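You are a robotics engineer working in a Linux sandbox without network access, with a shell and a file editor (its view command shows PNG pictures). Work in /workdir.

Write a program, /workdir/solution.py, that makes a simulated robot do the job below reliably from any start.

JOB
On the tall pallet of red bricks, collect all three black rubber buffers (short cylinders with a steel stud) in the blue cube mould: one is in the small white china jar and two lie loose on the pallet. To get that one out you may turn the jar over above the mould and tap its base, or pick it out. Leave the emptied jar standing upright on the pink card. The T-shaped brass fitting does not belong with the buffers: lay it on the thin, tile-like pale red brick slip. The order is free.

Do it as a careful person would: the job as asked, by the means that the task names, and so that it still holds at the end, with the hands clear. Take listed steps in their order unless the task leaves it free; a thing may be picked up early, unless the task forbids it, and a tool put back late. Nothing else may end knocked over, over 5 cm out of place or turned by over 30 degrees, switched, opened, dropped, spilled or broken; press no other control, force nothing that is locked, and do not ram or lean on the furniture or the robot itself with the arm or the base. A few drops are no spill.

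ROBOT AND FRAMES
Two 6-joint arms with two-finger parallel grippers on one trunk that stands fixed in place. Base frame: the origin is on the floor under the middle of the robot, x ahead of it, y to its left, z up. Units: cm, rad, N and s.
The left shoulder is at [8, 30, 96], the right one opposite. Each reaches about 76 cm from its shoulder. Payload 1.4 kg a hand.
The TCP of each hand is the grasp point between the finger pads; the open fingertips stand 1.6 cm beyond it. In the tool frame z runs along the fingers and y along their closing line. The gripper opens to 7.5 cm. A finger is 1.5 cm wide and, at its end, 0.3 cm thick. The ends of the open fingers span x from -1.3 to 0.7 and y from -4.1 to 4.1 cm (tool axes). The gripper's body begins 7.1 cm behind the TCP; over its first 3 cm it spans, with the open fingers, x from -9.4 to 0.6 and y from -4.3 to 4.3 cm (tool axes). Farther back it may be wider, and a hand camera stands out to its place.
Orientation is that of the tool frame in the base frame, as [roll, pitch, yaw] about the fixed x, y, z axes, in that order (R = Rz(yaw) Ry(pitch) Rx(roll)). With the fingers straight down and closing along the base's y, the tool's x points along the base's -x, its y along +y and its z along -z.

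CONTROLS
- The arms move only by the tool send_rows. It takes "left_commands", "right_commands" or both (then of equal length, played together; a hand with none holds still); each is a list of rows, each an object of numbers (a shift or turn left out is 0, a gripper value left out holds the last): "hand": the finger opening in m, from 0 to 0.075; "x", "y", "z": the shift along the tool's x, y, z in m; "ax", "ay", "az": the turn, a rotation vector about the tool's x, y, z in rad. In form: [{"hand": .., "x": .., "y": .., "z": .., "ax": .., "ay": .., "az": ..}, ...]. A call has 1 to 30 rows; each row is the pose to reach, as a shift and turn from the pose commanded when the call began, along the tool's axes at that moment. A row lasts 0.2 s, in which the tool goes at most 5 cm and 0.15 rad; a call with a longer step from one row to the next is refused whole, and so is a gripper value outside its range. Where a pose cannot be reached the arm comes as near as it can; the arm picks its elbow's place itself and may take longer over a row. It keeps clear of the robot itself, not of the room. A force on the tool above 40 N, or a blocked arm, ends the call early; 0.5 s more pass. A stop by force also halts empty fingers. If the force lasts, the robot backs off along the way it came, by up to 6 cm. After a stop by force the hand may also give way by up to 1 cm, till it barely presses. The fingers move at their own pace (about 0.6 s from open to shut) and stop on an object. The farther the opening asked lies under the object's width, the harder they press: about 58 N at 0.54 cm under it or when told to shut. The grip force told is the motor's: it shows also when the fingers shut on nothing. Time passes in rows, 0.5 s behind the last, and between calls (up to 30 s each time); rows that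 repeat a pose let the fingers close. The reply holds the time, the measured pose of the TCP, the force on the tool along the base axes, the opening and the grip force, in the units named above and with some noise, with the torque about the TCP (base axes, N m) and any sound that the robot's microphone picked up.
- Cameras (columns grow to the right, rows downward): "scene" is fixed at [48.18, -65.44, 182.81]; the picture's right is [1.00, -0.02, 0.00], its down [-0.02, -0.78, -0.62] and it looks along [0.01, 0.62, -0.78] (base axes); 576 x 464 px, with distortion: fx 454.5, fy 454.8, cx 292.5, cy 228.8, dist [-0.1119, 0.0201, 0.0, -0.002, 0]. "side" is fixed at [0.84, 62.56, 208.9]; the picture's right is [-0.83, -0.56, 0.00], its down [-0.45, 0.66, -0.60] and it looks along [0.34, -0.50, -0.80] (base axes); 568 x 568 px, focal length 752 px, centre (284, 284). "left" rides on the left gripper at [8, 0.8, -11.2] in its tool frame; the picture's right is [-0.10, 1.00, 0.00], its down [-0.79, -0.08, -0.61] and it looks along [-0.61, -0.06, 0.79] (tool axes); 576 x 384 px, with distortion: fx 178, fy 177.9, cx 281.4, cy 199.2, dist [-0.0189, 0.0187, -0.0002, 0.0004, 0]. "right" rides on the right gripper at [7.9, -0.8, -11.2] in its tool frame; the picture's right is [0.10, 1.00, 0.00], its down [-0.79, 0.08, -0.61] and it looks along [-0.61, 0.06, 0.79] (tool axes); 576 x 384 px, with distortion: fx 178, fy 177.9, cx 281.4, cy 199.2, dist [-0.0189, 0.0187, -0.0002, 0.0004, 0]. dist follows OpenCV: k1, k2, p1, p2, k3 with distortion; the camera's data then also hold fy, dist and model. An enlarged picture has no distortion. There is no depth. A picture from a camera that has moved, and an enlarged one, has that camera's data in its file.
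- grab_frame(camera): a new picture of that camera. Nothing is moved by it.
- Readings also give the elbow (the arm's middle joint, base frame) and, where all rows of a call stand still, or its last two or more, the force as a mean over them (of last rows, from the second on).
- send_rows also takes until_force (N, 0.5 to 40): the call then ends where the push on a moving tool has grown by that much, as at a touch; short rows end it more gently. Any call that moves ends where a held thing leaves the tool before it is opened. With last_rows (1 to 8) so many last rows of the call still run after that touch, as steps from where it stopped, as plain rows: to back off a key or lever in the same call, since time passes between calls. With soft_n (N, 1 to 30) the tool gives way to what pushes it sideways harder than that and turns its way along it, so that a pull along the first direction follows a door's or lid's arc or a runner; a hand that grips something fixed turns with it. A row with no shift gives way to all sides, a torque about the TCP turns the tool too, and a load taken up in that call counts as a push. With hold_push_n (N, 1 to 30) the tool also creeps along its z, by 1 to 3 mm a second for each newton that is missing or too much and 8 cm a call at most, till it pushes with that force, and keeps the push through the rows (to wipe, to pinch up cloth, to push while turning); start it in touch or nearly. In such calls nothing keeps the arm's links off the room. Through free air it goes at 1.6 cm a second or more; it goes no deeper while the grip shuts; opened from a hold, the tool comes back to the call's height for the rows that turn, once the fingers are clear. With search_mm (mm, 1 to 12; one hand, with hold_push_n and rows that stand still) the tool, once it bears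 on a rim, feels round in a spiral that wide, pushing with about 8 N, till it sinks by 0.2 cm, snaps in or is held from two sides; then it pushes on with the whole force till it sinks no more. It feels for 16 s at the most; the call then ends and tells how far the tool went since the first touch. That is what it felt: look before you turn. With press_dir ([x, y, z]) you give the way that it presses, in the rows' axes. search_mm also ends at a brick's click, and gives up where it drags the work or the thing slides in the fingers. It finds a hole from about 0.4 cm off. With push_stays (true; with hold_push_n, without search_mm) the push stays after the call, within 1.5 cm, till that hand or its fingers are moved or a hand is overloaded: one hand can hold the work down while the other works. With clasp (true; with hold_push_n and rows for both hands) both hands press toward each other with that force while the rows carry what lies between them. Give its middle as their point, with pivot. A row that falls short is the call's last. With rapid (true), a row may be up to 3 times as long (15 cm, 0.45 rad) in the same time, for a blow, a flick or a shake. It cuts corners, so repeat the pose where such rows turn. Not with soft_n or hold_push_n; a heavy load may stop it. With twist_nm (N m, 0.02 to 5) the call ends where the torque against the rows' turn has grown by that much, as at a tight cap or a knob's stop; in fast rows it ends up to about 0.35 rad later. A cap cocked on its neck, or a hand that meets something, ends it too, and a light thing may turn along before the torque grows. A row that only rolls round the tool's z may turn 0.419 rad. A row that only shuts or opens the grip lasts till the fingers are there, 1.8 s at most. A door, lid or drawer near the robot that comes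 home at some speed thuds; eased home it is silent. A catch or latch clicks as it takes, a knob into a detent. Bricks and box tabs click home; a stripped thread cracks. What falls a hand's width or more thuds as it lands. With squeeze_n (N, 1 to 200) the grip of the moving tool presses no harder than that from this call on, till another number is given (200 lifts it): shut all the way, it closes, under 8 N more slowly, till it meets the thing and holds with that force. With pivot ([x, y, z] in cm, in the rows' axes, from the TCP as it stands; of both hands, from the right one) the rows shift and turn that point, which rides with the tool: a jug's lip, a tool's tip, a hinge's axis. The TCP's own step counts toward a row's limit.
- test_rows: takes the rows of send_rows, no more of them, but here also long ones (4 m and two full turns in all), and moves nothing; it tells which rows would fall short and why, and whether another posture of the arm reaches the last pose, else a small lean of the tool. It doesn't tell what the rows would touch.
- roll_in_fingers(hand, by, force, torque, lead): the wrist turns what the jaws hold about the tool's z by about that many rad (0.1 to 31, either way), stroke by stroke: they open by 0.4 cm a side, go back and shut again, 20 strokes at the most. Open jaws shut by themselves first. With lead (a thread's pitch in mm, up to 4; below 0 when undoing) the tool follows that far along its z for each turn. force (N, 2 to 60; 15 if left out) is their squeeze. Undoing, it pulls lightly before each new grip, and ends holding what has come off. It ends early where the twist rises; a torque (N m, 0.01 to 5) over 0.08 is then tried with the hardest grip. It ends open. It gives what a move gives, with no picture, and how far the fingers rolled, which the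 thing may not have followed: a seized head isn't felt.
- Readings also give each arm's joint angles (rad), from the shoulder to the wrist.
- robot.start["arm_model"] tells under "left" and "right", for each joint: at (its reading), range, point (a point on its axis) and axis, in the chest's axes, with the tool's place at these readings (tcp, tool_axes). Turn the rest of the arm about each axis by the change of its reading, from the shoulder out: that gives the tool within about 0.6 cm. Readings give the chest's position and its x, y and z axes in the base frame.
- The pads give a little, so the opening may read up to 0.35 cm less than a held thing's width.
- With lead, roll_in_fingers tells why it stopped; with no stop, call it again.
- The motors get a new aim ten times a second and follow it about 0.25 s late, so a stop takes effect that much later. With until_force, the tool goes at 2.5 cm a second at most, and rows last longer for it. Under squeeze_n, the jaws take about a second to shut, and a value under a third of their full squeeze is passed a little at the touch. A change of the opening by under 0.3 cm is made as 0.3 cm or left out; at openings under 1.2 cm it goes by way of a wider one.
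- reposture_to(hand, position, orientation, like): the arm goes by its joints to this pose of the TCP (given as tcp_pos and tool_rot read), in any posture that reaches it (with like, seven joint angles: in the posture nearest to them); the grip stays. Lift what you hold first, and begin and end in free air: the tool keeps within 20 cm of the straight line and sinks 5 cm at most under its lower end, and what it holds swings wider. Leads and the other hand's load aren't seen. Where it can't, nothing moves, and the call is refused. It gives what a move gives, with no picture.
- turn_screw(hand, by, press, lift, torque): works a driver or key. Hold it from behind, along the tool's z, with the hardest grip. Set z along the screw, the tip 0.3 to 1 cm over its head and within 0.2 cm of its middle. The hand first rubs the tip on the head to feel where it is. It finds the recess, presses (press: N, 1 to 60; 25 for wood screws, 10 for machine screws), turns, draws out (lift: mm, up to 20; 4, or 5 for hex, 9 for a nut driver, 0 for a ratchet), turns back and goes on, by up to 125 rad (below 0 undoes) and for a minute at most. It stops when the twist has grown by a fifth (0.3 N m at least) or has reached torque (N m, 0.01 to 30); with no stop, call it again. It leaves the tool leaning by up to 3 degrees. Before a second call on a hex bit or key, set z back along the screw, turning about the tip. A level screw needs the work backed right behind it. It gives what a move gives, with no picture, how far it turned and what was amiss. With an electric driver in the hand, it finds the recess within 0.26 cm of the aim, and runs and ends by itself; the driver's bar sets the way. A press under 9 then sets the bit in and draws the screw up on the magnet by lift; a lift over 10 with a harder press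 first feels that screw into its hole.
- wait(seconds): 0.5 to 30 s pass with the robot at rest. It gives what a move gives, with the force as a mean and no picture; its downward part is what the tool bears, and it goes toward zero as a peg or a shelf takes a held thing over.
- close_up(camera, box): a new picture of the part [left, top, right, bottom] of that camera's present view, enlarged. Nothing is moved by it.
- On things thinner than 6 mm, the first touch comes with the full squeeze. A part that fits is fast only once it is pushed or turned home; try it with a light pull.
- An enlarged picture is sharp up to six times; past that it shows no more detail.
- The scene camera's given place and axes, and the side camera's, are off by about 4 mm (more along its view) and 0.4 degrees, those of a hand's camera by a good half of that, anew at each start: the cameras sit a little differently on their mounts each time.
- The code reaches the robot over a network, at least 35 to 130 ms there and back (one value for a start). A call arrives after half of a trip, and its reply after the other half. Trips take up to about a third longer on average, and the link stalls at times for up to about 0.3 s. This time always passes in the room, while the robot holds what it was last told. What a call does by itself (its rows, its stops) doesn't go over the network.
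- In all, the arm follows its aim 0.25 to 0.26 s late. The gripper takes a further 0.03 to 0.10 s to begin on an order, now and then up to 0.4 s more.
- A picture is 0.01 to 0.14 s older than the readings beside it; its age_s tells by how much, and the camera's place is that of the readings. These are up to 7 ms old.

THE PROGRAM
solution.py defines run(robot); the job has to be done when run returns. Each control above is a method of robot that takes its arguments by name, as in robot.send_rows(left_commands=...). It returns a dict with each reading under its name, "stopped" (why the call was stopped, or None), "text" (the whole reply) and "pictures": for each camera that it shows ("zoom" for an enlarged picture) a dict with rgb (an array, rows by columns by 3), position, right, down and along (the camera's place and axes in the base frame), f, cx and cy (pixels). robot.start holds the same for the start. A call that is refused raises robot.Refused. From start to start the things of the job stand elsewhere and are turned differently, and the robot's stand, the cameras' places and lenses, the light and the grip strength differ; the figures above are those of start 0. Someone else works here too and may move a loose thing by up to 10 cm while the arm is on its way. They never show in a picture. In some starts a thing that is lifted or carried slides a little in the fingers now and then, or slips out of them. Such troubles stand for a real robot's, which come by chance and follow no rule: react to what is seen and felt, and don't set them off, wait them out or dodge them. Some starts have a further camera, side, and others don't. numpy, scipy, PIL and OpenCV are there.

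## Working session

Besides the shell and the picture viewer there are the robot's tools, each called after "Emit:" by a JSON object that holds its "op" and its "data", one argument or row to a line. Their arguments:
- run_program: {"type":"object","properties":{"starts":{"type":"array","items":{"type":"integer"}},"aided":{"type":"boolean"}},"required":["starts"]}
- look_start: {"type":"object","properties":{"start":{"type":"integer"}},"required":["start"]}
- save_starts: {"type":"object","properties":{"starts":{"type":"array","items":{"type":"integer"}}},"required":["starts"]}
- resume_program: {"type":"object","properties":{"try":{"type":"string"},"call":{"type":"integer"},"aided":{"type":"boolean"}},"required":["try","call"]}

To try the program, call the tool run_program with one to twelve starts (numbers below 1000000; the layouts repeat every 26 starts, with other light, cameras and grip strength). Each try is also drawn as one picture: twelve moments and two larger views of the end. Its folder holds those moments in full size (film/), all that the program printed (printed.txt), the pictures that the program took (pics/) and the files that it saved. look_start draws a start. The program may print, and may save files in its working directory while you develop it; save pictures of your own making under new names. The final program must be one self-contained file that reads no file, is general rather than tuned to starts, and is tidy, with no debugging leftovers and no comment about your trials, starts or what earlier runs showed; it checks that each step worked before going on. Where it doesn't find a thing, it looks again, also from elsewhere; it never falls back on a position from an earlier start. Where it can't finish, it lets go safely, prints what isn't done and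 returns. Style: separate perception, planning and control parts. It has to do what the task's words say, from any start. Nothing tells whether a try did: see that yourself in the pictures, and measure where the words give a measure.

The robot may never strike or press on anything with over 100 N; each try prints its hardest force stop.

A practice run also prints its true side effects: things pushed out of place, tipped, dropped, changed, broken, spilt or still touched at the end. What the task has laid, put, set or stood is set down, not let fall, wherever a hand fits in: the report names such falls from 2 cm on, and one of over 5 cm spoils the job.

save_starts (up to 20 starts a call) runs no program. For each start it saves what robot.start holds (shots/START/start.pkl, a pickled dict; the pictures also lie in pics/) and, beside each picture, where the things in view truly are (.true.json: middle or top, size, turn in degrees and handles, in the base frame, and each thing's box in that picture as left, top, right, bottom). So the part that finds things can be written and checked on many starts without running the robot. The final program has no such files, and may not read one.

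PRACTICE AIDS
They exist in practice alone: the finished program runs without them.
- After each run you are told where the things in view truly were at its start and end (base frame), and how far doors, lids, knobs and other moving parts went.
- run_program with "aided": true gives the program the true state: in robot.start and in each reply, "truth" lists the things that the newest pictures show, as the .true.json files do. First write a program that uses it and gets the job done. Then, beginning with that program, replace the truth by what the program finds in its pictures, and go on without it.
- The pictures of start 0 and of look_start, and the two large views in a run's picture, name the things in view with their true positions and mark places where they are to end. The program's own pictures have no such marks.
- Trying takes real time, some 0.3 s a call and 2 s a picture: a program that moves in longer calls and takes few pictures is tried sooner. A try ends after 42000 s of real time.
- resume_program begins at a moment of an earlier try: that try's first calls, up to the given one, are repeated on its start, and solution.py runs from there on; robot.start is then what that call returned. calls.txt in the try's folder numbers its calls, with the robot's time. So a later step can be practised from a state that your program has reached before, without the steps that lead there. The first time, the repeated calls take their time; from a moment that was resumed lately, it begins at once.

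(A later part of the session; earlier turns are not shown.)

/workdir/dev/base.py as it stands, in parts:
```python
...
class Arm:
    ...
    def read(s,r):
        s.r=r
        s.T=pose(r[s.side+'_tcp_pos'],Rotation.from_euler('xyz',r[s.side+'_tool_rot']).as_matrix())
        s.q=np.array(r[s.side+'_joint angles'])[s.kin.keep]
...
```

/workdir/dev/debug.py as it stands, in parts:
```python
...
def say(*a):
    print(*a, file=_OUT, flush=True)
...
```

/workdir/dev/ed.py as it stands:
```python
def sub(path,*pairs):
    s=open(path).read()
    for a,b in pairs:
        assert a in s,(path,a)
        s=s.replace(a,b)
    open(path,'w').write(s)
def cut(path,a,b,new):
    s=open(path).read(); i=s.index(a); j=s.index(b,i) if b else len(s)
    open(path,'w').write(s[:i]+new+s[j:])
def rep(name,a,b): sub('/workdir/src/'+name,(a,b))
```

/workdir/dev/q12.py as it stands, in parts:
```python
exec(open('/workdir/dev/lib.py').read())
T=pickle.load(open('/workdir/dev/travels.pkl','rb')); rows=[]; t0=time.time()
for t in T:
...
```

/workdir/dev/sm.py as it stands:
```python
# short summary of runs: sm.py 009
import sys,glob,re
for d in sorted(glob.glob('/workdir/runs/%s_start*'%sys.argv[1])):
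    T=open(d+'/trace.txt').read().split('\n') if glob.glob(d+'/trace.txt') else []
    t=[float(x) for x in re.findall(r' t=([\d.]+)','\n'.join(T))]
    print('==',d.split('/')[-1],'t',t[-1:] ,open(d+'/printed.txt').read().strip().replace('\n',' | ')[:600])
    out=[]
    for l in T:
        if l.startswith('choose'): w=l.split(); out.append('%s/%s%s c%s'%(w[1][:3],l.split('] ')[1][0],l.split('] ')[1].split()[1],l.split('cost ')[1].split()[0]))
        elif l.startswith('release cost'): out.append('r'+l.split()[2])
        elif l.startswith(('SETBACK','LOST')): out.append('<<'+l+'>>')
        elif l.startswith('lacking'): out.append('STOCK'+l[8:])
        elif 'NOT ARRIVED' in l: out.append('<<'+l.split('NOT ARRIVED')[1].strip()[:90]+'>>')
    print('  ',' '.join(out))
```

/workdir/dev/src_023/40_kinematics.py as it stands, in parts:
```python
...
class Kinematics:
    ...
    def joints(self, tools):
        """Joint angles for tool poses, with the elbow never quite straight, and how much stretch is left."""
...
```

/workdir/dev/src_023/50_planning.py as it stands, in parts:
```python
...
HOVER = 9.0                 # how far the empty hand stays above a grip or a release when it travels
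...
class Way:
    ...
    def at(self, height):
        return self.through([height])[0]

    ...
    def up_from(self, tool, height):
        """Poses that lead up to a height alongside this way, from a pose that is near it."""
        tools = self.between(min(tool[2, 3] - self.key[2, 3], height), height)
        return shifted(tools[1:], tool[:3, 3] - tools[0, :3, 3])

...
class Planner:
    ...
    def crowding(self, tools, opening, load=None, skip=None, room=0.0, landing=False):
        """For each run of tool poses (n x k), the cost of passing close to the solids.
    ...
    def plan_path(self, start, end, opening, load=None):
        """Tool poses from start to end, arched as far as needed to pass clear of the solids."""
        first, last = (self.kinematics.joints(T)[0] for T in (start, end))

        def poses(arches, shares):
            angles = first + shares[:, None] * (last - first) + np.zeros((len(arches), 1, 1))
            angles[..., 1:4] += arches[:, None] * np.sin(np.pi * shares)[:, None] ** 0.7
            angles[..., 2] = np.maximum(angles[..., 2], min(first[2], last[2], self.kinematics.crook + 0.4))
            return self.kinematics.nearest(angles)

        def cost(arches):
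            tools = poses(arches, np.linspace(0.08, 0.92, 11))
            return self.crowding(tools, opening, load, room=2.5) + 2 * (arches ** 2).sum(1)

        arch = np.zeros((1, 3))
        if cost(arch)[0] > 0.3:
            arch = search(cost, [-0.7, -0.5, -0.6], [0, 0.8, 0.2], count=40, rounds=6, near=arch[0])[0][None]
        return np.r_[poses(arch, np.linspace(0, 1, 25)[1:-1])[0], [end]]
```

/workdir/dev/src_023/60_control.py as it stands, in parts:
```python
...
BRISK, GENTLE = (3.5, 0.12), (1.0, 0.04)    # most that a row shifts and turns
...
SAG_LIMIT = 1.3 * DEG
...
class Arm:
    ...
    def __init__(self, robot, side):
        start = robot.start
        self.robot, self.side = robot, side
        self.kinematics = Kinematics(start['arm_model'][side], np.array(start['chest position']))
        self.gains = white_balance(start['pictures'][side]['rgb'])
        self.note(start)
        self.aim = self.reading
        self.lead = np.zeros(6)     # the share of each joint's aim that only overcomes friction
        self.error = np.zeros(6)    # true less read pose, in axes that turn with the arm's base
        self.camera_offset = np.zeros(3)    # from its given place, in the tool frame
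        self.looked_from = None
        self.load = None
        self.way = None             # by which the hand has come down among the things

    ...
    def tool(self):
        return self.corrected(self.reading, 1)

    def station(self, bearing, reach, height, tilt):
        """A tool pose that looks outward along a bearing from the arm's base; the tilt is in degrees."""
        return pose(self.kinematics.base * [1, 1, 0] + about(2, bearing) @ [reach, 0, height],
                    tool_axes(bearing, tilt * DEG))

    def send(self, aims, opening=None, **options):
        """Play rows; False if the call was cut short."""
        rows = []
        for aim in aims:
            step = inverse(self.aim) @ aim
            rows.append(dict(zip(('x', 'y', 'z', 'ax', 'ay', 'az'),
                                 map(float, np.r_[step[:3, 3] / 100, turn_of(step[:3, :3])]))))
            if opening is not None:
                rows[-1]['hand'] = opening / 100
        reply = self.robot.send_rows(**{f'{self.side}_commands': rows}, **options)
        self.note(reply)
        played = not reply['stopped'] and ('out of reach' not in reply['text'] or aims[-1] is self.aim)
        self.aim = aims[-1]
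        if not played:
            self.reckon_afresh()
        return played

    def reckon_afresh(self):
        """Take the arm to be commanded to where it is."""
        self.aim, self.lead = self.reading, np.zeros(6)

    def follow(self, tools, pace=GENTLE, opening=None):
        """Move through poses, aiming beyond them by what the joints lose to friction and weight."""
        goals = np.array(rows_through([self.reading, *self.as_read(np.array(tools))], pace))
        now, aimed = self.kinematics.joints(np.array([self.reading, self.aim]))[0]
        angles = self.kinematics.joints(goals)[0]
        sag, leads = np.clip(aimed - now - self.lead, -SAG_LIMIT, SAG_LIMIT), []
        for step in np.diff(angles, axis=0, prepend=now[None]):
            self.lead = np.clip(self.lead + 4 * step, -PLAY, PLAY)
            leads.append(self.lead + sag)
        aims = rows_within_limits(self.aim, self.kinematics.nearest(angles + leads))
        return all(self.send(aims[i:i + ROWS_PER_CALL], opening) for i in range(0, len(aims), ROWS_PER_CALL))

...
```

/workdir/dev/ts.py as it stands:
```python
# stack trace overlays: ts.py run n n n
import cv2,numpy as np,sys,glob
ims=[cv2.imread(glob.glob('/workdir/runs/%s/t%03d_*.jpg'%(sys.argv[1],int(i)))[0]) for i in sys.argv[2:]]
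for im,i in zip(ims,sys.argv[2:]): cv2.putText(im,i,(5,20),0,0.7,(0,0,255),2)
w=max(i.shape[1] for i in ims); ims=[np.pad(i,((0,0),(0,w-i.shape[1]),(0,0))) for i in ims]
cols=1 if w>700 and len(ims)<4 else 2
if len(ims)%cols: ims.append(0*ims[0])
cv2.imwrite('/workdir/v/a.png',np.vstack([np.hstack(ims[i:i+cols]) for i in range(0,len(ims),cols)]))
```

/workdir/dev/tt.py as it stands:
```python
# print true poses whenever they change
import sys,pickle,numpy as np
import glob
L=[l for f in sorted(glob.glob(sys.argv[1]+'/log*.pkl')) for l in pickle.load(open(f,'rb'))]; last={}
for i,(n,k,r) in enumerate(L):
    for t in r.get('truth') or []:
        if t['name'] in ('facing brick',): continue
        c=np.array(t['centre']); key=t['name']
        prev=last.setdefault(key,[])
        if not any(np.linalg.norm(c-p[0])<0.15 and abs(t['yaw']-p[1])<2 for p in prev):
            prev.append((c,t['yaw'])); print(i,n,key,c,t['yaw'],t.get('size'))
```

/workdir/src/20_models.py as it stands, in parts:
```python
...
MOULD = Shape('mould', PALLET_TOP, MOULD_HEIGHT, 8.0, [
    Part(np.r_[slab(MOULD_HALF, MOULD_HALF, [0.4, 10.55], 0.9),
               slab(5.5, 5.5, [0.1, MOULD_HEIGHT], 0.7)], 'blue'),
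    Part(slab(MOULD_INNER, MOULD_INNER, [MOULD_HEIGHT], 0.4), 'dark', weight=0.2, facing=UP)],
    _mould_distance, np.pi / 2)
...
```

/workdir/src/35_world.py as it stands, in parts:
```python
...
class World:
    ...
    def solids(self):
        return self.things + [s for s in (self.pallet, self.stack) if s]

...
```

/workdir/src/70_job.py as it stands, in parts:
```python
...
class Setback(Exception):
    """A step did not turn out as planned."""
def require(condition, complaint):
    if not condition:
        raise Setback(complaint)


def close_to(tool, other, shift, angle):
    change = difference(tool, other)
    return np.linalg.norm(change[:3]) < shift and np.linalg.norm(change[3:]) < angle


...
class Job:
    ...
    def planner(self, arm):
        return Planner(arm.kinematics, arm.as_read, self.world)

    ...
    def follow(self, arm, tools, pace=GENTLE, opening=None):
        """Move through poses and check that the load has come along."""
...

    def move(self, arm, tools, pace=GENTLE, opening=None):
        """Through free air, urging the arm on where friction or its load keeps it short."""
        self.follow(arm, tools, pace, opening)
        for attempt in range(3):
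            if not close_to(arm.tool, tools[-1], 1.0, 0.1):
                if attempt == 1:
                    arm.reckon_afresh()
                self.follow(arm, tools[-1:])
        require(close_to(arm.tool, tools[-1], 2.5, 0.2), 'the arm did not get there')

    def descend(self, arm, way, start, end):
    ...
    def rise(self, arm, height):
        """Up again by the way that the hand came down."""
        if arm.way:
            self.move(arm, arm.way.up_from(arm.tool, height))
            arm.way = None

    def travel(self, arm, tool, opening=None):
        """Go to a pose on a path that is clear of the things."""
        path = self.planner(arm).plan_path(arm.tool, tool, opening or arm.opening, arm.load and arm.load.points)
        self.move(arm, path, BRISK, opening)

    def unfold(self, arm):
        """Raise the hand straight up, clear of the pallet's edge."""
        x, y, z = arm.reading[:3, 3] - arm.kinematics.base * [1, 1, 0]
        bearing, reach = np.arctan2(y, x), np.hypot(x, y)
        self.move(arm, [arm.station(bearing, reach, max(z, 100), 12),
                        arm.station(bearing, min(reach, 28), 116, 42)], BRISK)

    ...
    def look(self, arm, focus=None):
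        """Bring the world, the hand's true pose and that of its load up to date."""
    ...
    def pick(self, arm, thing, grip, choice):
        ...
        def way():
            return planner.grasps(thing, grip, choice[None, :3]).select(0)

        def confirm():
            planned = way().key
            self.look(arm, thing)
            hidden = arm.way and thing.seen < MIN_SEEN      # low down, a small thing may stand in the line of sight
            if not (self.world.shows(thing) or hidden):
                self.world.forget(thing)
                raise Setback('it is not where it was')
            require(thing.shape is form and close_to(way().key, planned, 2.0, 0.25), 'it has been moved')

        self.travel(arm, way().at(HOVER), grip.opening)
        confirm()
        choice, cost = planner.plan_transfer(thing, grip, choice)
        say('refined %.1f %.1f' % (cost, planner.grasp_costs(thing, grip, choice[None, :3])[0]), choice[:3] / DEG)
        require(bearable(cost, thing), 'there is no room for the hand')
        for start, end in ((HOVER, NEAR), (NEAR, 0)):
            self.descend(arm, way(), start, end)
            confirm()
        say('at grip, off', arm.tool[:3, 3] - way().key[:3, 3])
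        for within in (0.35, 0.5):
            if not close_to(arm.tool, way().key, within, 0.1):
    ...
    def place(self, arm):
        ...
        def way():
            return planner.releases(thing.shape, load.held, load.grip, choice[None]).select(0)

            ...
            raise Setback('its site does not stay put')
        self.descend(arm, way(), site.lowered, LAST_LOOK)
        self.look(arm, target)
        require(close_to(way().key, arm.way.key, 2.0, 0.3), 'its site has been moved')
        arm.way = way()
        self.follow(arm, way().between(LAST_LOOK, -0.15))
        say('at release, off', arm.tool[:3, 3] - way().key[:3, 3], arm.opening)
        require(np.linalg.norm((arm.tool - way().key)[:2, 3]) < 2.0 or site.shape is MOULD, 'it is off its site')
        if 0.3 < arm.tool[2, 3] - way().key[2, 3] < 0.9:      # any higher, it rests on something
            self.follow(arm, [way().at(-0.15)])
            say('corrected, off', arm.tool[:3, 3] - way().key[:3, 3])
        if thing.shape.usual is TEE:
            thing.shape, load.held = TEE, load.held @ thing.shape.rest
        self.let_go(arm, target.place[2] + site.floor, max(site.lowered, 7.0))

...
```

```bash
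cd /workdir && cat > /tmp/e.py <<'E'
exec(open('/workdir/dev/ed.py').read())
rep('60_control.py',"""        self.error = np.zeros(6)    # true""","""        self.sag_limit = SAG_LIMIT  # of the share that makes up for weight
        self.error = np.zeros(6)    # true""")
rep('60_control.py',"""        sag, leads = np.clip(aimed - now - self.lead, -SAG_LIMIT, SAG_LIMIT), []
""","""        sag, leads = np.clip(aimed - now - self.lead, -self.sag_limit, self.sag_limit), []
        self.sag_limit = np.maximum(np.abs(sag), SAG_LIMIT)
""")
rep('60_control.py',"""        if not played:
            self.reckon_afresh()
        return played

    def reckon_afresh(self):
        \"\"\"Take the arm to be commanded to where it is.\"\"\"
        self.aim, self.lead = self.reading, np.zeros(6)
""","""        if not played:      # then the arm is commanded to where it is
            self.aim, self.lead = self.reading, np.zeros(6)
        return played
""")
rep('70_job.py',"""    def move(self, arm, tools, pace=GENTLE, opening=None):
        \"\"\"Through free air, urging the arm on where friction or its load keeps it short.\"\"\"
        self.follow(arm, tools, pace, opening)
        for attempt in range(3):
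            if not close_to(arm.tool, tools[-1], 1.0, 0.1):
                if attempt == 1:
                    arm.reckon_afresh()
                self.follow(arm, tools[-1:])
        require(close_to(arm.tool, tools[-1], 2.5, 0.2), 'the arm did not get there')
""","""    def settle(self, arm, tool):
        \"\"\"Urge the arm on where friction or its load keeps it short of a pose in free air.\"\"\"
        for attempt in range(3):
            if not close_to(arm.tool, tool, 1.0, 0.1):
                if attempt and arm.tool[2, 3] < tool[2, 3]:
                    arm.sag_limit += SAG_LIMIT
                self.follow(arm, [tool])
        require(close_to(arm.tool, tool, 2.5, 0.2), 'the arm did not get there')

    def sweep(self, arm, path, opening=None):
        \"\"\"Along a path through free air, and back again if something holds the arm.\"\"\"
        passed = np.r_[[arm.tool], path]
        self.follow(arm, path, BRISK, opening)
        if not close_to(arm.tool, path[-1], 4.0, 0.3):
            reached = np.linalg.norm((passed - arm.tool)[:, :3, 3], axis=1).argmin()
            self.follow(arm, passed[reached::-1], BRISK)
            self.settle(arm, passed[0])
            raise Setback('something is in the way')
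        self.settle(arm, path[-1])
""")
rep('70_job.py',"""            self.move(arm, arm.way.up_from(arm.tool, height))
""","""            tools = arm.way.up_from(arm.tool, height)
            self.follow(arm, tools)
            self.settle(arm, tools[-1])
""")
rep('70_job.py',"""        \"\"\"Go to a pose on a path that is clear of the things.\"\"\"
        path = self.planner(arm).plan_path(arm.tool, tool, opening or arm.opening, arm.load and arm.load.points)
        self.move(arm, path, BRISK, opening)
""","""        \"\"\"Go to a pose on a path that is clear of the things; before it gets tight, see where the hand truly is.\"\"\"
        roomy, tight = self.planner(arm).plan_path(arm.tool, tool, opening or arm.opening, arm.load and arm.load.points)
        self.sweep(arm, roomy, opening)
        if len(tight):
            self.look(arm)
            self.sweep(arm, np.r_[roomy[-1:], tight])
""")
rep('70_job.py',"""        self.move(arm, [arm.station(bearing, reach, max(z, 100), 12),
                        arm.station(bearing, min(reach, 28), 116, 42)], BRISK)""","""        self.sweep(arm, [arm.station(bearing, reach, max(z, 100), 12), arm.station(bearing, min(reach, 28), 116, 42)])""")
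rep('70_job.py',"""        def confirm():
            planned = way().key
            self.look(arm, thing)""","""        def confirm(planned):
            self.look(arm, thing)""")
rep('70_job.py',"close_to(way().key, planned, 2.0, 0.25)","close_to(way().key, planned.key, 2.0, 0.25)")
rep('70_job.py',"""        self.travel(arm, way().at(HOVER), grip.opening)
        confirm()
""","""        first = way()
        self.travel(arm, first.at(HOVER), grip.opening)
        confirm(first)
""")
rep('70_job.py',"""            confirm()
""","""            confirm(arm.way)
""")
rep('70_job.py',"""        if 0.3 < arm.tool[2, 3] - way().key[2, 3] < 0.9:      # any higher, it rests on something
            self.follow(arm, [way().at(-0.15)])
            say('corrected, off', arm.tool[:3, 3] - way().key[:3, 3])
""","""        for allowed in (0.3, 0.6):
            left = arm.tool[2, 3] - way().key[2, 3]
            on_another = site.shape is MOULD and left > 0.9
            if left > allowed and not on_another:
                self.follow(arm, [way().at(-0.15)])
                say('corrected, off', arm.tool[:3, 3] - way().key[:3, 3])
""")
rep('50_planning.py',"""        \"\"\"Tool poses from start to end, arched as far as needed to pass clear of the solids.\"\"\"
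        first, last = (self.kinematics.joints(T)[0] for T in (start, end))
""","""        \"\"\"Tool poses from start to end, arched as far as needed to pass clear of the solids.

        They come in two runs: the second is the end of a long path that lies close to something.
        \"\"\"
        first, last = (self.kinematics.joints(T)[0] for T in (start, end))
        stages = np.sin(np.linspace(0, np.pi / 2, 29)[1:-1]) ** 2
""")
rep('50_planning.py',"** 0.7\n","** 0.6\n")
rep('50_planning.py',"poses(arches, np.linspace(0.08, 0.92, 11))","poses(arches, stages[2:-2:2])")
rep('50_planning.py',"""        return np.r_[poses(arch, np.linspace(0, 1, 25)[1:-1])[0], [end]]
""","""        path = np.r_[poses(arch, stages)[0], [end]]
        roomy = np.flatnonzero((self.crowding(path[:, None], opening, load, room=2.5) < 0.25)
                               & (np.linalg.norm((path - start)[:, :3, 3], axis=1) > 8))
        return np.split(path, [roomy[-1] + 1 if len(roomy) else len(path)])
""")
E
python /tmp/e.py; grep -n "self.move(" src/*.py
sed -i 's/path=np.r_\[\[a\],P.plan_path(a,b,t\[.w.\],load)\]/r1,r2=P.plan_path(a,b,t["w"],load); path=np.r_[[a],r1,r2]; H.append(np.linalg.norm((r1[-1]-b)[:3,3]))/; s/rows=\[\];/rows=[]; H=[];/' dev/q12.py; echo "H=np.array(H); print('halts',(H>0).sum(),np.percentile(H[H>0],[0,10,50,90,100]))" >> dev/q12.py; python dev/q12.py
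```

```text
122.28373599052429
min -0.2 start -0.1 end 4.9 at 0.01 021_start100 #12 held False top 145
min 0.0 start 0.0 end 2.3 at 0.00 026_start155 #16 held True top 130
min 0.1 start 0.1 end 5.4 at 0.01 021_start135 #12 held False top 144
min 0.2 start 0.2 end 6.7 at 0.00 021_start139 #12 held False top 138
min 0.2 start 20.1 end 0.2 at 0.99 026_start150 #31 held False top 125
min 0.3 start 0.3 end 6.3 at 0.00 026_start149 #12 held False top 142
min 0.3 start 0.3 end 6.4 at 0.00 026_start153 #12 held False top 145
min 0.4 start 0.4 end 5.3 at 0.00 026_start150 #12 held False top 125
min 0.4 start 0.8 end 2.9 at 0.07 026_start152 #34 held True top 137
min 0.5 start 5.5 end 0.5 at 0.98 026_start152 #31 held False top 126
min 0.5 start 0.5 end 5.7 at 0.00 026_start133 #12 held False top 124
min 0.5 start 0.5 end 6.4 at 0.00 021_start136 #13 held False top 138
min 0.6 start 0.9 end 1.4 at 0.05 021_start143 #42 held True top 133
min 0.6 start 18.7 end 0.6 at 0.96 021_start146 #31 held False top 129
min 0.8 start 0.8 end 6.0 at 0.01 021_start142 #14 held False top 125
min 0.9 start 0.9 end 4.1 at 0.04 021_start146 #34 held True top 130
min 0.9 start 0.9 end 3.4 at 0.01 026_start150 #28 held True top 136
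min 1.1 start 19.4 end 1.1 at 0.99 021_start143 #39 held False top 123
min 1.1 start 7.7 end 1.1 at 0.99 021_start145 #23 held True top 118
min 1.2 start 1.2 end 2.9 at 0.00 026_start149 #16 held True top 106
min 1.3 start 8.4 end 1.3 at 0.99 026_start148 #22 held True top 117
min 1.4 start 1.4 end 2.4 at 0.00 026_start132 #16 held True top 108
n<2 52 n<3 125 end<3 85 dips 6 251 top [115.69 124.01 145.33]
halts 54 [0.08 0.36 1.19 3.81 5.9 ]
```

```bash
cd /workdir && cat > /tmp/e.py <<'E'
exec(open('/workdir/dev/ed.py').read())
rep('50_planning.py',"+ 2 * (arches ** 2).sum(1)","+ 4 * (arches ** 2).sum(1)")
rep('70_job.py',"def sweep(self, arm, path, opening=None):","def sweep(self, arm, path, pace=BRISK, opening=None):")
rep('70_job.py',"""        self.follow(arm, path, BRISK, opening)
""","""        self.follow(arm, path, pace, opening)
""")
rep('70_job.py',"passed[reached::-1], BRISK)","passed[reached::-1], pace)")
rep('70_job.py',"self.sweep(arm, roomy, opening)","self.sweep(arm, roomy, BRISK, opening)")
rep('70_job.py',"self.sweep(arm, np.r_[roomy[-1:], tight])","self.sweep(arm, np.r_[roomy[-1:], tight], GENTLE)")
E
python /tmp/e.py; ./mk.sh
```

```text
(no output)
```

Emit:
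{"op": "run_program", "data": {
  "starts": [150,154,134,137],
  "aided": true
}}

```text
start 150: the program ran to its end; ended at 391 s after 153 calls; force stops 0; side effects: none; picture: runs/027_start150/film.png
truly, at the start (base frame, cm): rubber buffer middle [42.4, -10.1, 97.7], turned 91.0 degrees; empty cube mould middle [41.6, 4.9, 99.9], turned 91.0 degrees; rubber buffer middle [38.3, 25.2, 96.9], turned -131.0 degrees; rubber buffer middle [47.1, 22.8, 96.9], turned 180.0 degrees; sugar bowl middle [42.4, -10.1, 97.7], turned 91.0 degrees; index card middle [41.2, -26.4, 94.6], turned 80.0 degrees; brass tee middle [42.9, 14.8, 95.5], turned 41.0 degrees; brick slip middle [62.2, -1.2, 106.6], turned 153.0 degrees; facing brick middle [61.5, 14.4, 100.0], turned -179.0 degrees; facing brick middle [61.3, 7.7, 100.0], turned -179.0 degrees; facing brick middle [62.6, -45.1, 100.1], turned -179.0 degrees; facing brick middle [62.2, -38.4, 100.1], turned -179.0 degrees; facing brick middle [62.7, -51.6, 100.1], turned -179.0 degrees; facing brick middle [62.4, -31.9, 100.1], turned -179.0 degrees; facing brick middle [62.9, -58.3, 100.1], turned -179.0 degrees; facing brick middle [61.8, 1.2, 100.1], turned -179.0 degrees
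truly, at the end (base frame, cm): rubber buffer middle [44.3, 7.3, 97.7], turned 61.0 degrees; empty cube mould middle [41.7, 5.0, 99.9], turned 91.0 degrees; rubber buffer middle [43.8, 2.3, 97.7], turned 153.0 degrees; rubber buffer middle [39.6, 5.1, 97.7], turned 173.0 degrees; sugar bowl middle [41.2, -26.4, 98.0], turned 64.0 degrees; index card middle [41.2, -26.4, 94.6], turned 80.0 degrees; brass tee middle [60.0, -0.8, 108.5], turned 60.0 degrees; brick slip middle [62.2, -1.2, 106.6], turned 153.0 degrees; facing brick middle [62.4, -31.9, 100.1], turned -179.0 degrees; facing brick middle [62.2, -38.4, 100.1], turned -179.0 degrees; facing brick middle [62.1, -18.2, 108.5], turned -177.0 degrees; facing brick middle [62.0, -25.2, 100.0], turned -179.0 degrees; facing brick middle [62.6, -45.1, 100.1], turned -179.0 degrees; facing brick middle [61.8, -18.7, 100.1], turned -179.0 degrees; facing brick middle [61.5, 14.4, 100.0], turned -179.0 degrees; facing brick middle [62.7, -51.6, 100.1], turned -179.0 degrees
place: its site has been moved
place: its site has been moved
take_stock: the arm did not get there
Done.

start 154: the program ran to its end; ended at 356 s after 139 calls; force stops 0; side effects: none; picture: runs/027_start154/film.png
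truly, at the start (base frame, cm): rubber buffer middle [66.3, -9.6, 97.7], turned 130.0 degrees; empty cube mould middle [56.2, 1.5, 99.9], turned 130.0 degrees; rubber buffer middle [41.6, 18.0, 96.9], turned 130.0 degrees; rubber buffer middle [49.4, 21.3, 96.9], turned 130.0 degrees; sugar bowl middle [66.3, -9.6, 97.7], turned 130.0 degrees; index card middle [74.7, -19.5, 94.6], turned 130.0 degrees; brass tee middle [47.7, 11.3, 95.5], turned 130.0 degrees; brick slip middle [76.1, 9.8, 106.6], turned -168.0 degrees; facing brick middle [65.7, 21.4, 100.0], turned -140.0 degrees; facing brick middle [69.7, 16.1, 100.0], turned -140.0 degrees
truly, at the end (base frame, cm): rubber buffer middle [59.9, 0.9, 97.7], turned 140.0 degrees; empty cube mould middle [56.2, 1.5, 99.9], turned 130.0 degrees; rubber buffer middle [56.9, 4.5, 97.7], turned 126.0 degrees; rubber buffer middle [55.8, -2.0, 97.9], turned 114.0 degrees; sugar bowl middle [74.3, -19.5, 98.0], turned 123.0 degrees; index card middle [74.7, -19.5, 94.6], turned 130.0 degrees; brass tee middle [71.3, 7.1, 108.5], turned -155.0 degrees; brick slip middle [76.1, 9.8, 106.6], turned -168.0 degrees; facing brick middle [65.7, 21.4, 100.0], turned -140.0 degrees; facing brick middle [69.7, 16.1, 100.0], turned -140.0 degrees
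Done.

start 134: the program ran to its end; ended at 341 s after 135 calls; force stops 0; side effects: none; picture: runs/027_start134/film.png
truly, at the start (base frame, cm): rubber buffer middle [52.0, -6.8, 97.7], turned 84.0 degrees; empty cube mould middle [51.1, 5.3, 99.9], turned -99.0 degrees; rubber buffer middle [54.2, 32.7, 96.9], turned -156.0 degrees; rubber buffer middle [62.2, 32.6, 96.9], turned 162.0 degrees; sugar bowl middle [52.0, -6.8, 97.7], turned 84.0 degrees; index card middle [49.4, -23.7, 94.6], turned -101.0 degrees; brass tee middle [50.9, 18.9, 95.5], turned 99.0 degrees; brick slip middle [72.8, -0.5, 106.6], turned 146.0 degrees; facing brick middle [68.1, -37.4, 100.1], turned 174.0 degrees; facing brick middle [69.1, -30.9, 100.1], turned 174.0 degrees; facing brick middle [69.5, -24.3, 100.0], turned 174.0 degrees; facing brick middle [67.6, -44.1, 100.1], turned 174.0 degrees; facing brick middle [70.1, -17.8, 100.1], turned 174.0 degrees; facing brick middle [66.8, -50.6, 100.1], turned 174.0 degrees
truly, at the end (base frame, cm): rubber buffer middle [54.1, 7.8, 97.7], turned 88.0 degrees; empty cube mould middle [51.1, 5.3, 99.9], turned -99.0 degrees; rubber buffer middle [53.1, 2.6, 97.7], turned -171.0 degrees; rubber buffer middle [49.8, 5.9, 97.7], turned 156.0 degrees; sugar bowl middle [49.3, -23.5, 98.0], turned 96.0 degrees; index card middle [49.4, -23.7, 94.6], turned -101.0 degrees; brass tee middle [69.8, -0.2, 108.5], turned -155.0 degrees; brick slip middle [72.8, -0.5, 106.6], turned 146.0 degrees; facing brick middle [68.1, -37.4, 100.1], turned 174.0 degrees; facing brick middle [69.1, -30.9, 100.1], turned 174.0 degrees; facing brick middle [67.6, -44.1, 100.1], turned 174.0 degrees; facing brick middle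 [69.5, -24.3, 100.0], turned 174.0 degrees; facing brick middle [66.8, -50.6, 100.1], turned 174.0 degrees; facing brick middle [70.5, -17.3, 108.5], turned 176.0 degrees; facing brick middle [70.1, -17.8, 100.1], turned 174.0 degrees
Done.

start 137: the program ran to its end; ended at 357 s after 144 calls; force stops 0; side effects: none; picture: runs/027_start137/film.png
truly, at the start (base frame, cm): rubber buffer middle [52.8, -9.5, 97.7], turned 90.0 degrees; empty cube mould middle [52.4, 5.5, 99.9], turned 90.0 degrees; rubber buffer middle [52.0, 27.5, 96.9], turned 90.0 degrees; rubber buffer middle [60.1, 25.0, 96.9], turned 90.0 degrees; sugar bowl middle [52.8, -9.5, 97.7], turned 90.0 degrees; index card middle [52.7, -22.5, 94.6], turned 90.0 degrees; brass tee middle [52.3, 18.5, 95.5], turned 90.0 degrees; brick slip middle [72.8, -1.1, 106.6], turned 151.0 degrees; facing brick middle [71.9, -25.2, 100.0], turned 180.0 degrees; facing brick middle [72.2, -31.8, 100.1], turned 179.0 degrees; facing brick middle [71.8, -38.4, 100.1], turned 180.0 degrees; facing brick middle [71.9, -18.6, 100.1], turned 179.0 degrees
truly, at the end (base frame, cm): rubber buffer middle [54.7, 8.0, 97.7], turned 102.0 degrees; empty cube mould middle [52.3, 5.5, 99.9], turned 90.0 degrees; rubber buffer middle [54.2, 3.5, 97.7], turned 83.0 degrees; rubber buffer middle [50.3, 6.3, 97.7], turned 100.0 degrees; sugar bowl middle [52.5, -22.4, 98.0], turned 56.0 degrees; index card middle [52.7, -22.5, 94.6], turned 90.0 degrees; brass tee middle [70.3, -1.3, 108.5], turned -161.0 degrees; brick slip middle [72.8, -1.1, 106.6], turned 151.0 degrees; facing brick middle [72.2, -31.8, 100.1], turned 179.0 degrees; facing brick middle [71.8, -38.4, 100.1], turned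 180.0 degrees; facing brick middle [72.2, -18.1, 108.5], turned -179.0 degrees; facing brick middle [71.9, -25.2, 100.0], turned 180.0 degrees; facing brick middle [72.1, -45.0, 100.1], turned 179.0 degrees
Done.
```

```bash
cd /workdir && python dev/sm.py 027 | cut -c1-520; grep -B14 -A22 -m1 "SETBACK" runs/027_start150/trace.txt | cut -c1-240; echo ....; grep -B16 -A3 "SETBACK take" runs/027_start150/trace.txt | cut -c1-260
```

```text
== 027_start134 t [341.2] Done.
   STOCK[] buf/r1 c7.6 r4.6 r4.3 jar/r0 c1.3 r0.0 r0.0 buf/l0 c3.8 r2.8 r2.5 buf/l0 c3.1 r3.5 r2.2 tee/l5 c3.4 r4.5 r3.5 STOCK[]
== 027_start137 t [357.4] Done.
   STOCK[] buf/r1 c7.1 r4.9 r4.5 jar/r1 c1.1 r0.1 r0.1 r0.1 buf/l0 c3.7 r4.1 r3.0 buf/l0 c4.6 r4.5 r4.1 tee/l5 c3.2 r3.5 r2.8 STOCK[]
== 027_start150 t [391.1] place: its site has been moved | place: its site has been moved | take_stock: the arm did not get there | Done.
   STOCK[] buf/r0 c4.1 r2.9 r2.8 jar/r1 c0.7 r0.0 r0.0 buf/l0 c3.7 r3.2 r3.2 buf/l0 c2.7 r1.0 r1.1 tee/l10 c5.8 r0.5 r1.6 r1.6 <<SETBACK place its site has been moved>> r0.3 r0.3 <<SETBACK place its site has been moved>> r0.1 r0.3 <<SETBACK take_stock the arm did not get there>>
== 027_start154 t [355.5] Done.
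   STOCK[] buf/r1 c18.0 r4.7 r4.5 jar/r0 c2.5 r0.1 r0.3 buf/r0 c7.1 r6.6 r6.4 buf/l0 c5.6 r4.9 r4.9 tee/l5 c4.4 r4.1 r3.6 STOCK[]
   send 117 t=339.3 rows 19 l aim-read [ 0.16 -0.23 -0.2  -0.16  0.01  0.12] F [2.0, -1.2, 2.9] w 1.93 53.7   
      miss [-0.16 -0.01 -0.28  0.11  0.61  0.35]
held [  0.05  -0.14   0.02   6.95 -18.69  10.42] 1.93
#35 look l tcp [ 57.4   1.3 113.3] err [ 0.2  0.5 -1.3  0.2  2.9  0.3] *sli:1.0/0.92 thi:0.6/0.57 [ 62.2   -1.06 105.7 ]
release cost 1.6 [ 1.25  0.12 -8.31 26.53 15.18  0.    0.3   0.94]
   send 120 t=342.6 rows 3 l aim-read [-0.1   0.05  1.52 -0.58 -2.2   0.12] F [-3.8, 2.3, -5.9] w 1.93 54.2   
      miss [ 0.12 -0.15  0.19 -0.48 -0.23 -0.23]
held None 1.93
#36 look l tcp [ 57.5   1.3 114.8] err [ 0.3  0.5 -1.4  0.3  2.8  0.4] *sli:0.8/0.97 thi:0.6/0.46 [ 62.15  -1.05 105.7 ]
release cost 1.6 [  1.49   0.01 -12.59  25.21  16.46   0.01   0.48   0.78]
   send 123 t=346.5 rows 7 l aim-read [ 0.3   0.04  0.19 -0.13 -0.61 -0.13] F [-11.5, 7.1, -8.9] w 1.93 53.7   
      miss [ 0.08 -0.02  0.3  -0.16 -0.62  0.09]
held [  0.09  -0.14   0.06  10.23  28.66 -15.34] 1.93
#37 look l tcp [ 57.7   1.5 112.3] err [ 0.2  0.3 -1.3  0.3  2.9  0. ] *sli:1.0/0.93 thi:0.5/0.50 [ 62.22  -0.99 105.7 ]
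SETBACK place its site has been moved
   send 126 t=349.5 rows 10 l aim-read [-0.28  0.1   1.22 -0.81 -1.71 -0.07] F [8.2, -4.0, 5.6] w 1.93 54.6   
      miss [-0.07  0.05 -0.32  0.59  0.78  0.19]
release cost 0.3 [ 0.61 -0.14 -3.49 -1.16 -6.13  0.    0.7   0.26]
   send 127 t=353.6 rows 2 l aim-read [ 0.48 -0.32 -0.27 -0.25 -0.    0.14] F [3.0, -2.9, 4.9] w 1.93 54.3   
      miss [-0.2   0.31  0.04 -0.28 -0.22 -0.22]
held [  0.6    0.82   0.52 -13.83  16.73 -16.68] 1.93
#38 look l tcp [ 55.8   3.1 114.5] err [ 0.2  0.4 -1.2  0.4  2.8 -0.1] *sli:1.0/0.95 thi:0.6/0.65 [ 62.19  -1.05 105.7 ]
release cost 0.3 [  0.03   0.05  -5.88 -10.69  -6.06   0.     0.68   0.23]
   send 130 t=358.4 rows 11 l aim-read [ 0.47 -0.17 -0.18  0.09 -0.54 -0.14] F [-4.1, 1.8, -2.8] w 1.93 54.2   
      miss [-0.05 -0.1  -0.56  0.47  0.78  0.  ]
held [-0.44  0.86 -0.28 -6.93 -5.98 17.1 ] 1.93
#39 look l tcp [ 57.4   0.5 111.2] err [ 0.2  0.4 -1.2  0.5  2.9  0.1] *sli:1.0/0.91 thi:0.5/0.50 jar:0.2/0.58 [ 62.27  -1.05 105.7 ]
SETBACK place its site has been moved
   send 133 t=361.8 rows 12 l aim-read [-0.44  0.02  1.17 -0.92 -1.38  0.19] F [5.3, -3.6, 3.3] w 1.93 54.5   
      miss [ 0.28 -0.08  0.    0.13 -0.09  0.07]
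release cost 0.1 [ 0.69 -0.28 -3.71 -4.73 -1.26  0.    0.56  0.41]
   send 134 t=365.9 rows 3 l aim-read [ 0.3  -0.12  0.31 -0.68 -0.5   0.16] F [-5.9, 4.6, -5.0] w 1.93 54.0   
      miss [-0.13 -0.01 -0.47  0.23  0.26 -0.08]
held [ -0.    -0.21  -0.02   5.19 -12.14   6.2 ] 1.93
#40 look l tcp [ 55.5   1.3 113.7] err [ 0.2  0.4 -1.3  0.5  2.8  0.1] *sli:1.0/0.95 thi:0.5/0.53 [ 62.24  -1.04 105.7 ]
release cost 0.3 [ 0.89 -0.08 -2.67  6.31  0.09  0.    0.7   0.36]
   send 137 t=369.7 rows 6 l aim-read [ 0.35 -0.19  0.52 -1.06 -0.99  0.12] F [3.9, -2.4, 2.1] w 1.93 53.7   
....
      miss [ 0.2  -0.01 -1.52 -1.16 -2.09  0.08]
   send 145 t=380.1 rows 2 l aim-read [ 0.34 -0.38  0.54  1.84  2.63 -0.32] F [-2.1, 1.9, -4.0] w 4.54 0.1   
      miss [-0.03 -0.05 -1.45 -0.95 -1.19  0.14]
   send 146 t=381.4 rows 2 l aim-read [ 0.51 -0.26 -0.03  2.46  3.31 -0.24] F [-9.2, 3.9, -5.3] w 4.54 0.1   
      miss [ 0.25 -0.05 -1.55 -0.51 -0.95 -0.22]
   send 147 t=382.6 rows 3 l aim-read [ 0.33 -0.41  0.13  1.83  3.03 -0.05] F [-3.3, 2.5, -3.6] w 4.54 0.0   
      miss [ 0.39 -0.27 -2.01  0.21  0.28  0.17]
#42 look l tcp [ 55.    2.4 114.1] err [ 0.2  0.6 -1.2  0.2  3.1  0.4] sli:1.0/0.85 thi:0.6/0.51 *tee:1.0/0.91 [ 60.7   -1.01 107.5 ]
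   send 150 t=386.8 rows 16 l aim-read [ 0.1  -0.29  2.4   1.86  3.12  0.07] F [1.4, 1.1, 3.4] w 4.54 0.1   
      miss [-0.38  0.19 -2.55 -2.72  0.26 -0.06]
   send 151 t=388.2 rows 4 l aim-read [ 0.43 -0.2   2.5   2.12  2.95  0.06] F [-1.9, -0.5, -6.3] w 4.54 0.1   
      miss [-0.24 -0.05 -2.56 -1.85  0.67  0.1 ]
   send 152 t=389.7 rows 4 l aim-read [ 0.35 -0.15  2.52  2.28  2.9  -0.32] F [-1.4, 0.3, -2.7] w 4.54 0.1   
      miss [-0.04 -0.25 -2.68 -0.66  2.19 -0.57]
   send 153 t=391.1 rows 4 l aim-read [ 0.39 -0.12  2.48  2.06  2.85 -0.01] F [-2.8, -2.1, -5.8] w 4.54 0.1   
      miss [-0.05  0.13 -2.75 -0.37  3.59  0.21]
SETBACK take_stock the arm did not get there
```

```bash
cd /workdir && grep -A22 "send 137 " runs/027_start150/trace.txt | cut -c1-340 | head -16;  python dev/tt.py runs/027_start150 | grep tee; python dev/ts.py 027_start150 35 37 38 39
```

```text
   send 137 t=369.7 rows 6 l aim-read [ 0.35 -0.19  0.52 -1.06 -0.99  0.12] F [3.9, -2.4, 2.1] w 1.93 53.7   
      miss [ 0.01  0.07  0.35  0.09 -0.27  0.03]
held [ 0.04 -0.62 -0.02  7.25 12.11  0.43] 1.93
#41 look l tcp [ 56.9   0.7 111.9] err [ 0.2  0.4 -1.3  0.5  3.1  0.1] *sli:1.0/0.90 thi:0.5/0.40 [ 62.25  -1.03 105.7 ]
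   send 140 t=372.9 rows 11 l aim-read [ 0.6  -0.25 -0.68  0.23 -0.13 -0.13] F [-6.2, 4.1, -0.9] w 1.93 53.8   
      miss [-0.23  0.14  1.31 -0.81 -1.13  0.17]
at release, off [-0.14  0.09  1.17] 1.93
   send 141 t=374.0 rows 2 l aim-read [ 0.61 -0.31 -2.48  1.3   1.71 -0.38] F [-5.6, 4.0, 4.4] w 1.93 54.0   
      miss [-0.18  0.09  1.2  -0.69 -1.11  0.03]
corrected, off [-0.09  0.04  1.06]
   send 142 t=375.0 rows 2 l aim-read [ 0.53 -0.16 -3.37  1.95  2.72 -0.09] F [-8.0, 3.8, 3.5] w 1.93 53.3   
      miss [-0.2   0.02  1.13 -0.6  -0.94 -0.3 ]
corrected, off [-0.11 -0.03  0.99]
   send 143 t=376.4 rows 2 l aim-read [ 0.61 -0.13 -3.6   2.09  2.93 -0.19] F [1.2, -2.3, 2.5] w 4.54 0.1   left hand out of reach, approached as far as the arm can: row 1 (row 1: the arm can't take that pose from this posture; short by 0.0 cm and 0.052 rad)
   send 144 t=379.1 rows 10 l aim-read [ 0.06 -0.2   0.79  1.85  2.44 -0.08] F [4.1, -2.5, 1.5] w 4.54 0.0   
      miss [ 0.2  -0.01 -1.52 -1.16 -2.09  0.08]
0 start brass tee [42.9 14.8 95.5] 41.0 [4.7, 3.4, 2.1]
148 send_rows brass tee [ 42.7  14.9 104.2] 40.0 [4.7, 3.4, 2.1]
149 send_rows brass tee [ 59.1   0.3 113. ] 63.0 [4.7, 3.4, 2.1]
153 send_rows brass tee [ 59.3   0.4 114.6] 61.0 [4.7, 3.4, 2.1]
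157 send_rows brass tee [ 59.3   0.3 112. ] 56.0 [4.7, 3.4, 2.1]
161 send_rows brass tee [ 56.7   2.1 118. ] 58.0 [4.7, 3.4, 2.1]
162 send_rows brass tee [ 57.4   1.9 114.1] 58.0 [4.7, 3.4, 2.1]
166 send_rows brass tee [ 58.9  -0.6 110.8] 52.0 [4.7, 3.4, 2.1]
170 send_rows brass tee [ 54.7   1.8 118.3] 53.0 [4.7, 3.4, 2.1]
171 send_rows brass tee [ 57.1   0.2 113.3] 58.0 [4.7, 3.4, 2.1]
175 send_rows brass tee [ 58.5  -0.4 111.5] 60.0 [4.7, 3.4, 2.1]
179 send_rows brass tee [ 59.9  -0.6 110.4] 61.0 [4.7, 3.4, 2.1]
182 send_rows brass tee [ 60.   -0.8 108.5] 60.0 [4.7, 3.4, 2.1]
```

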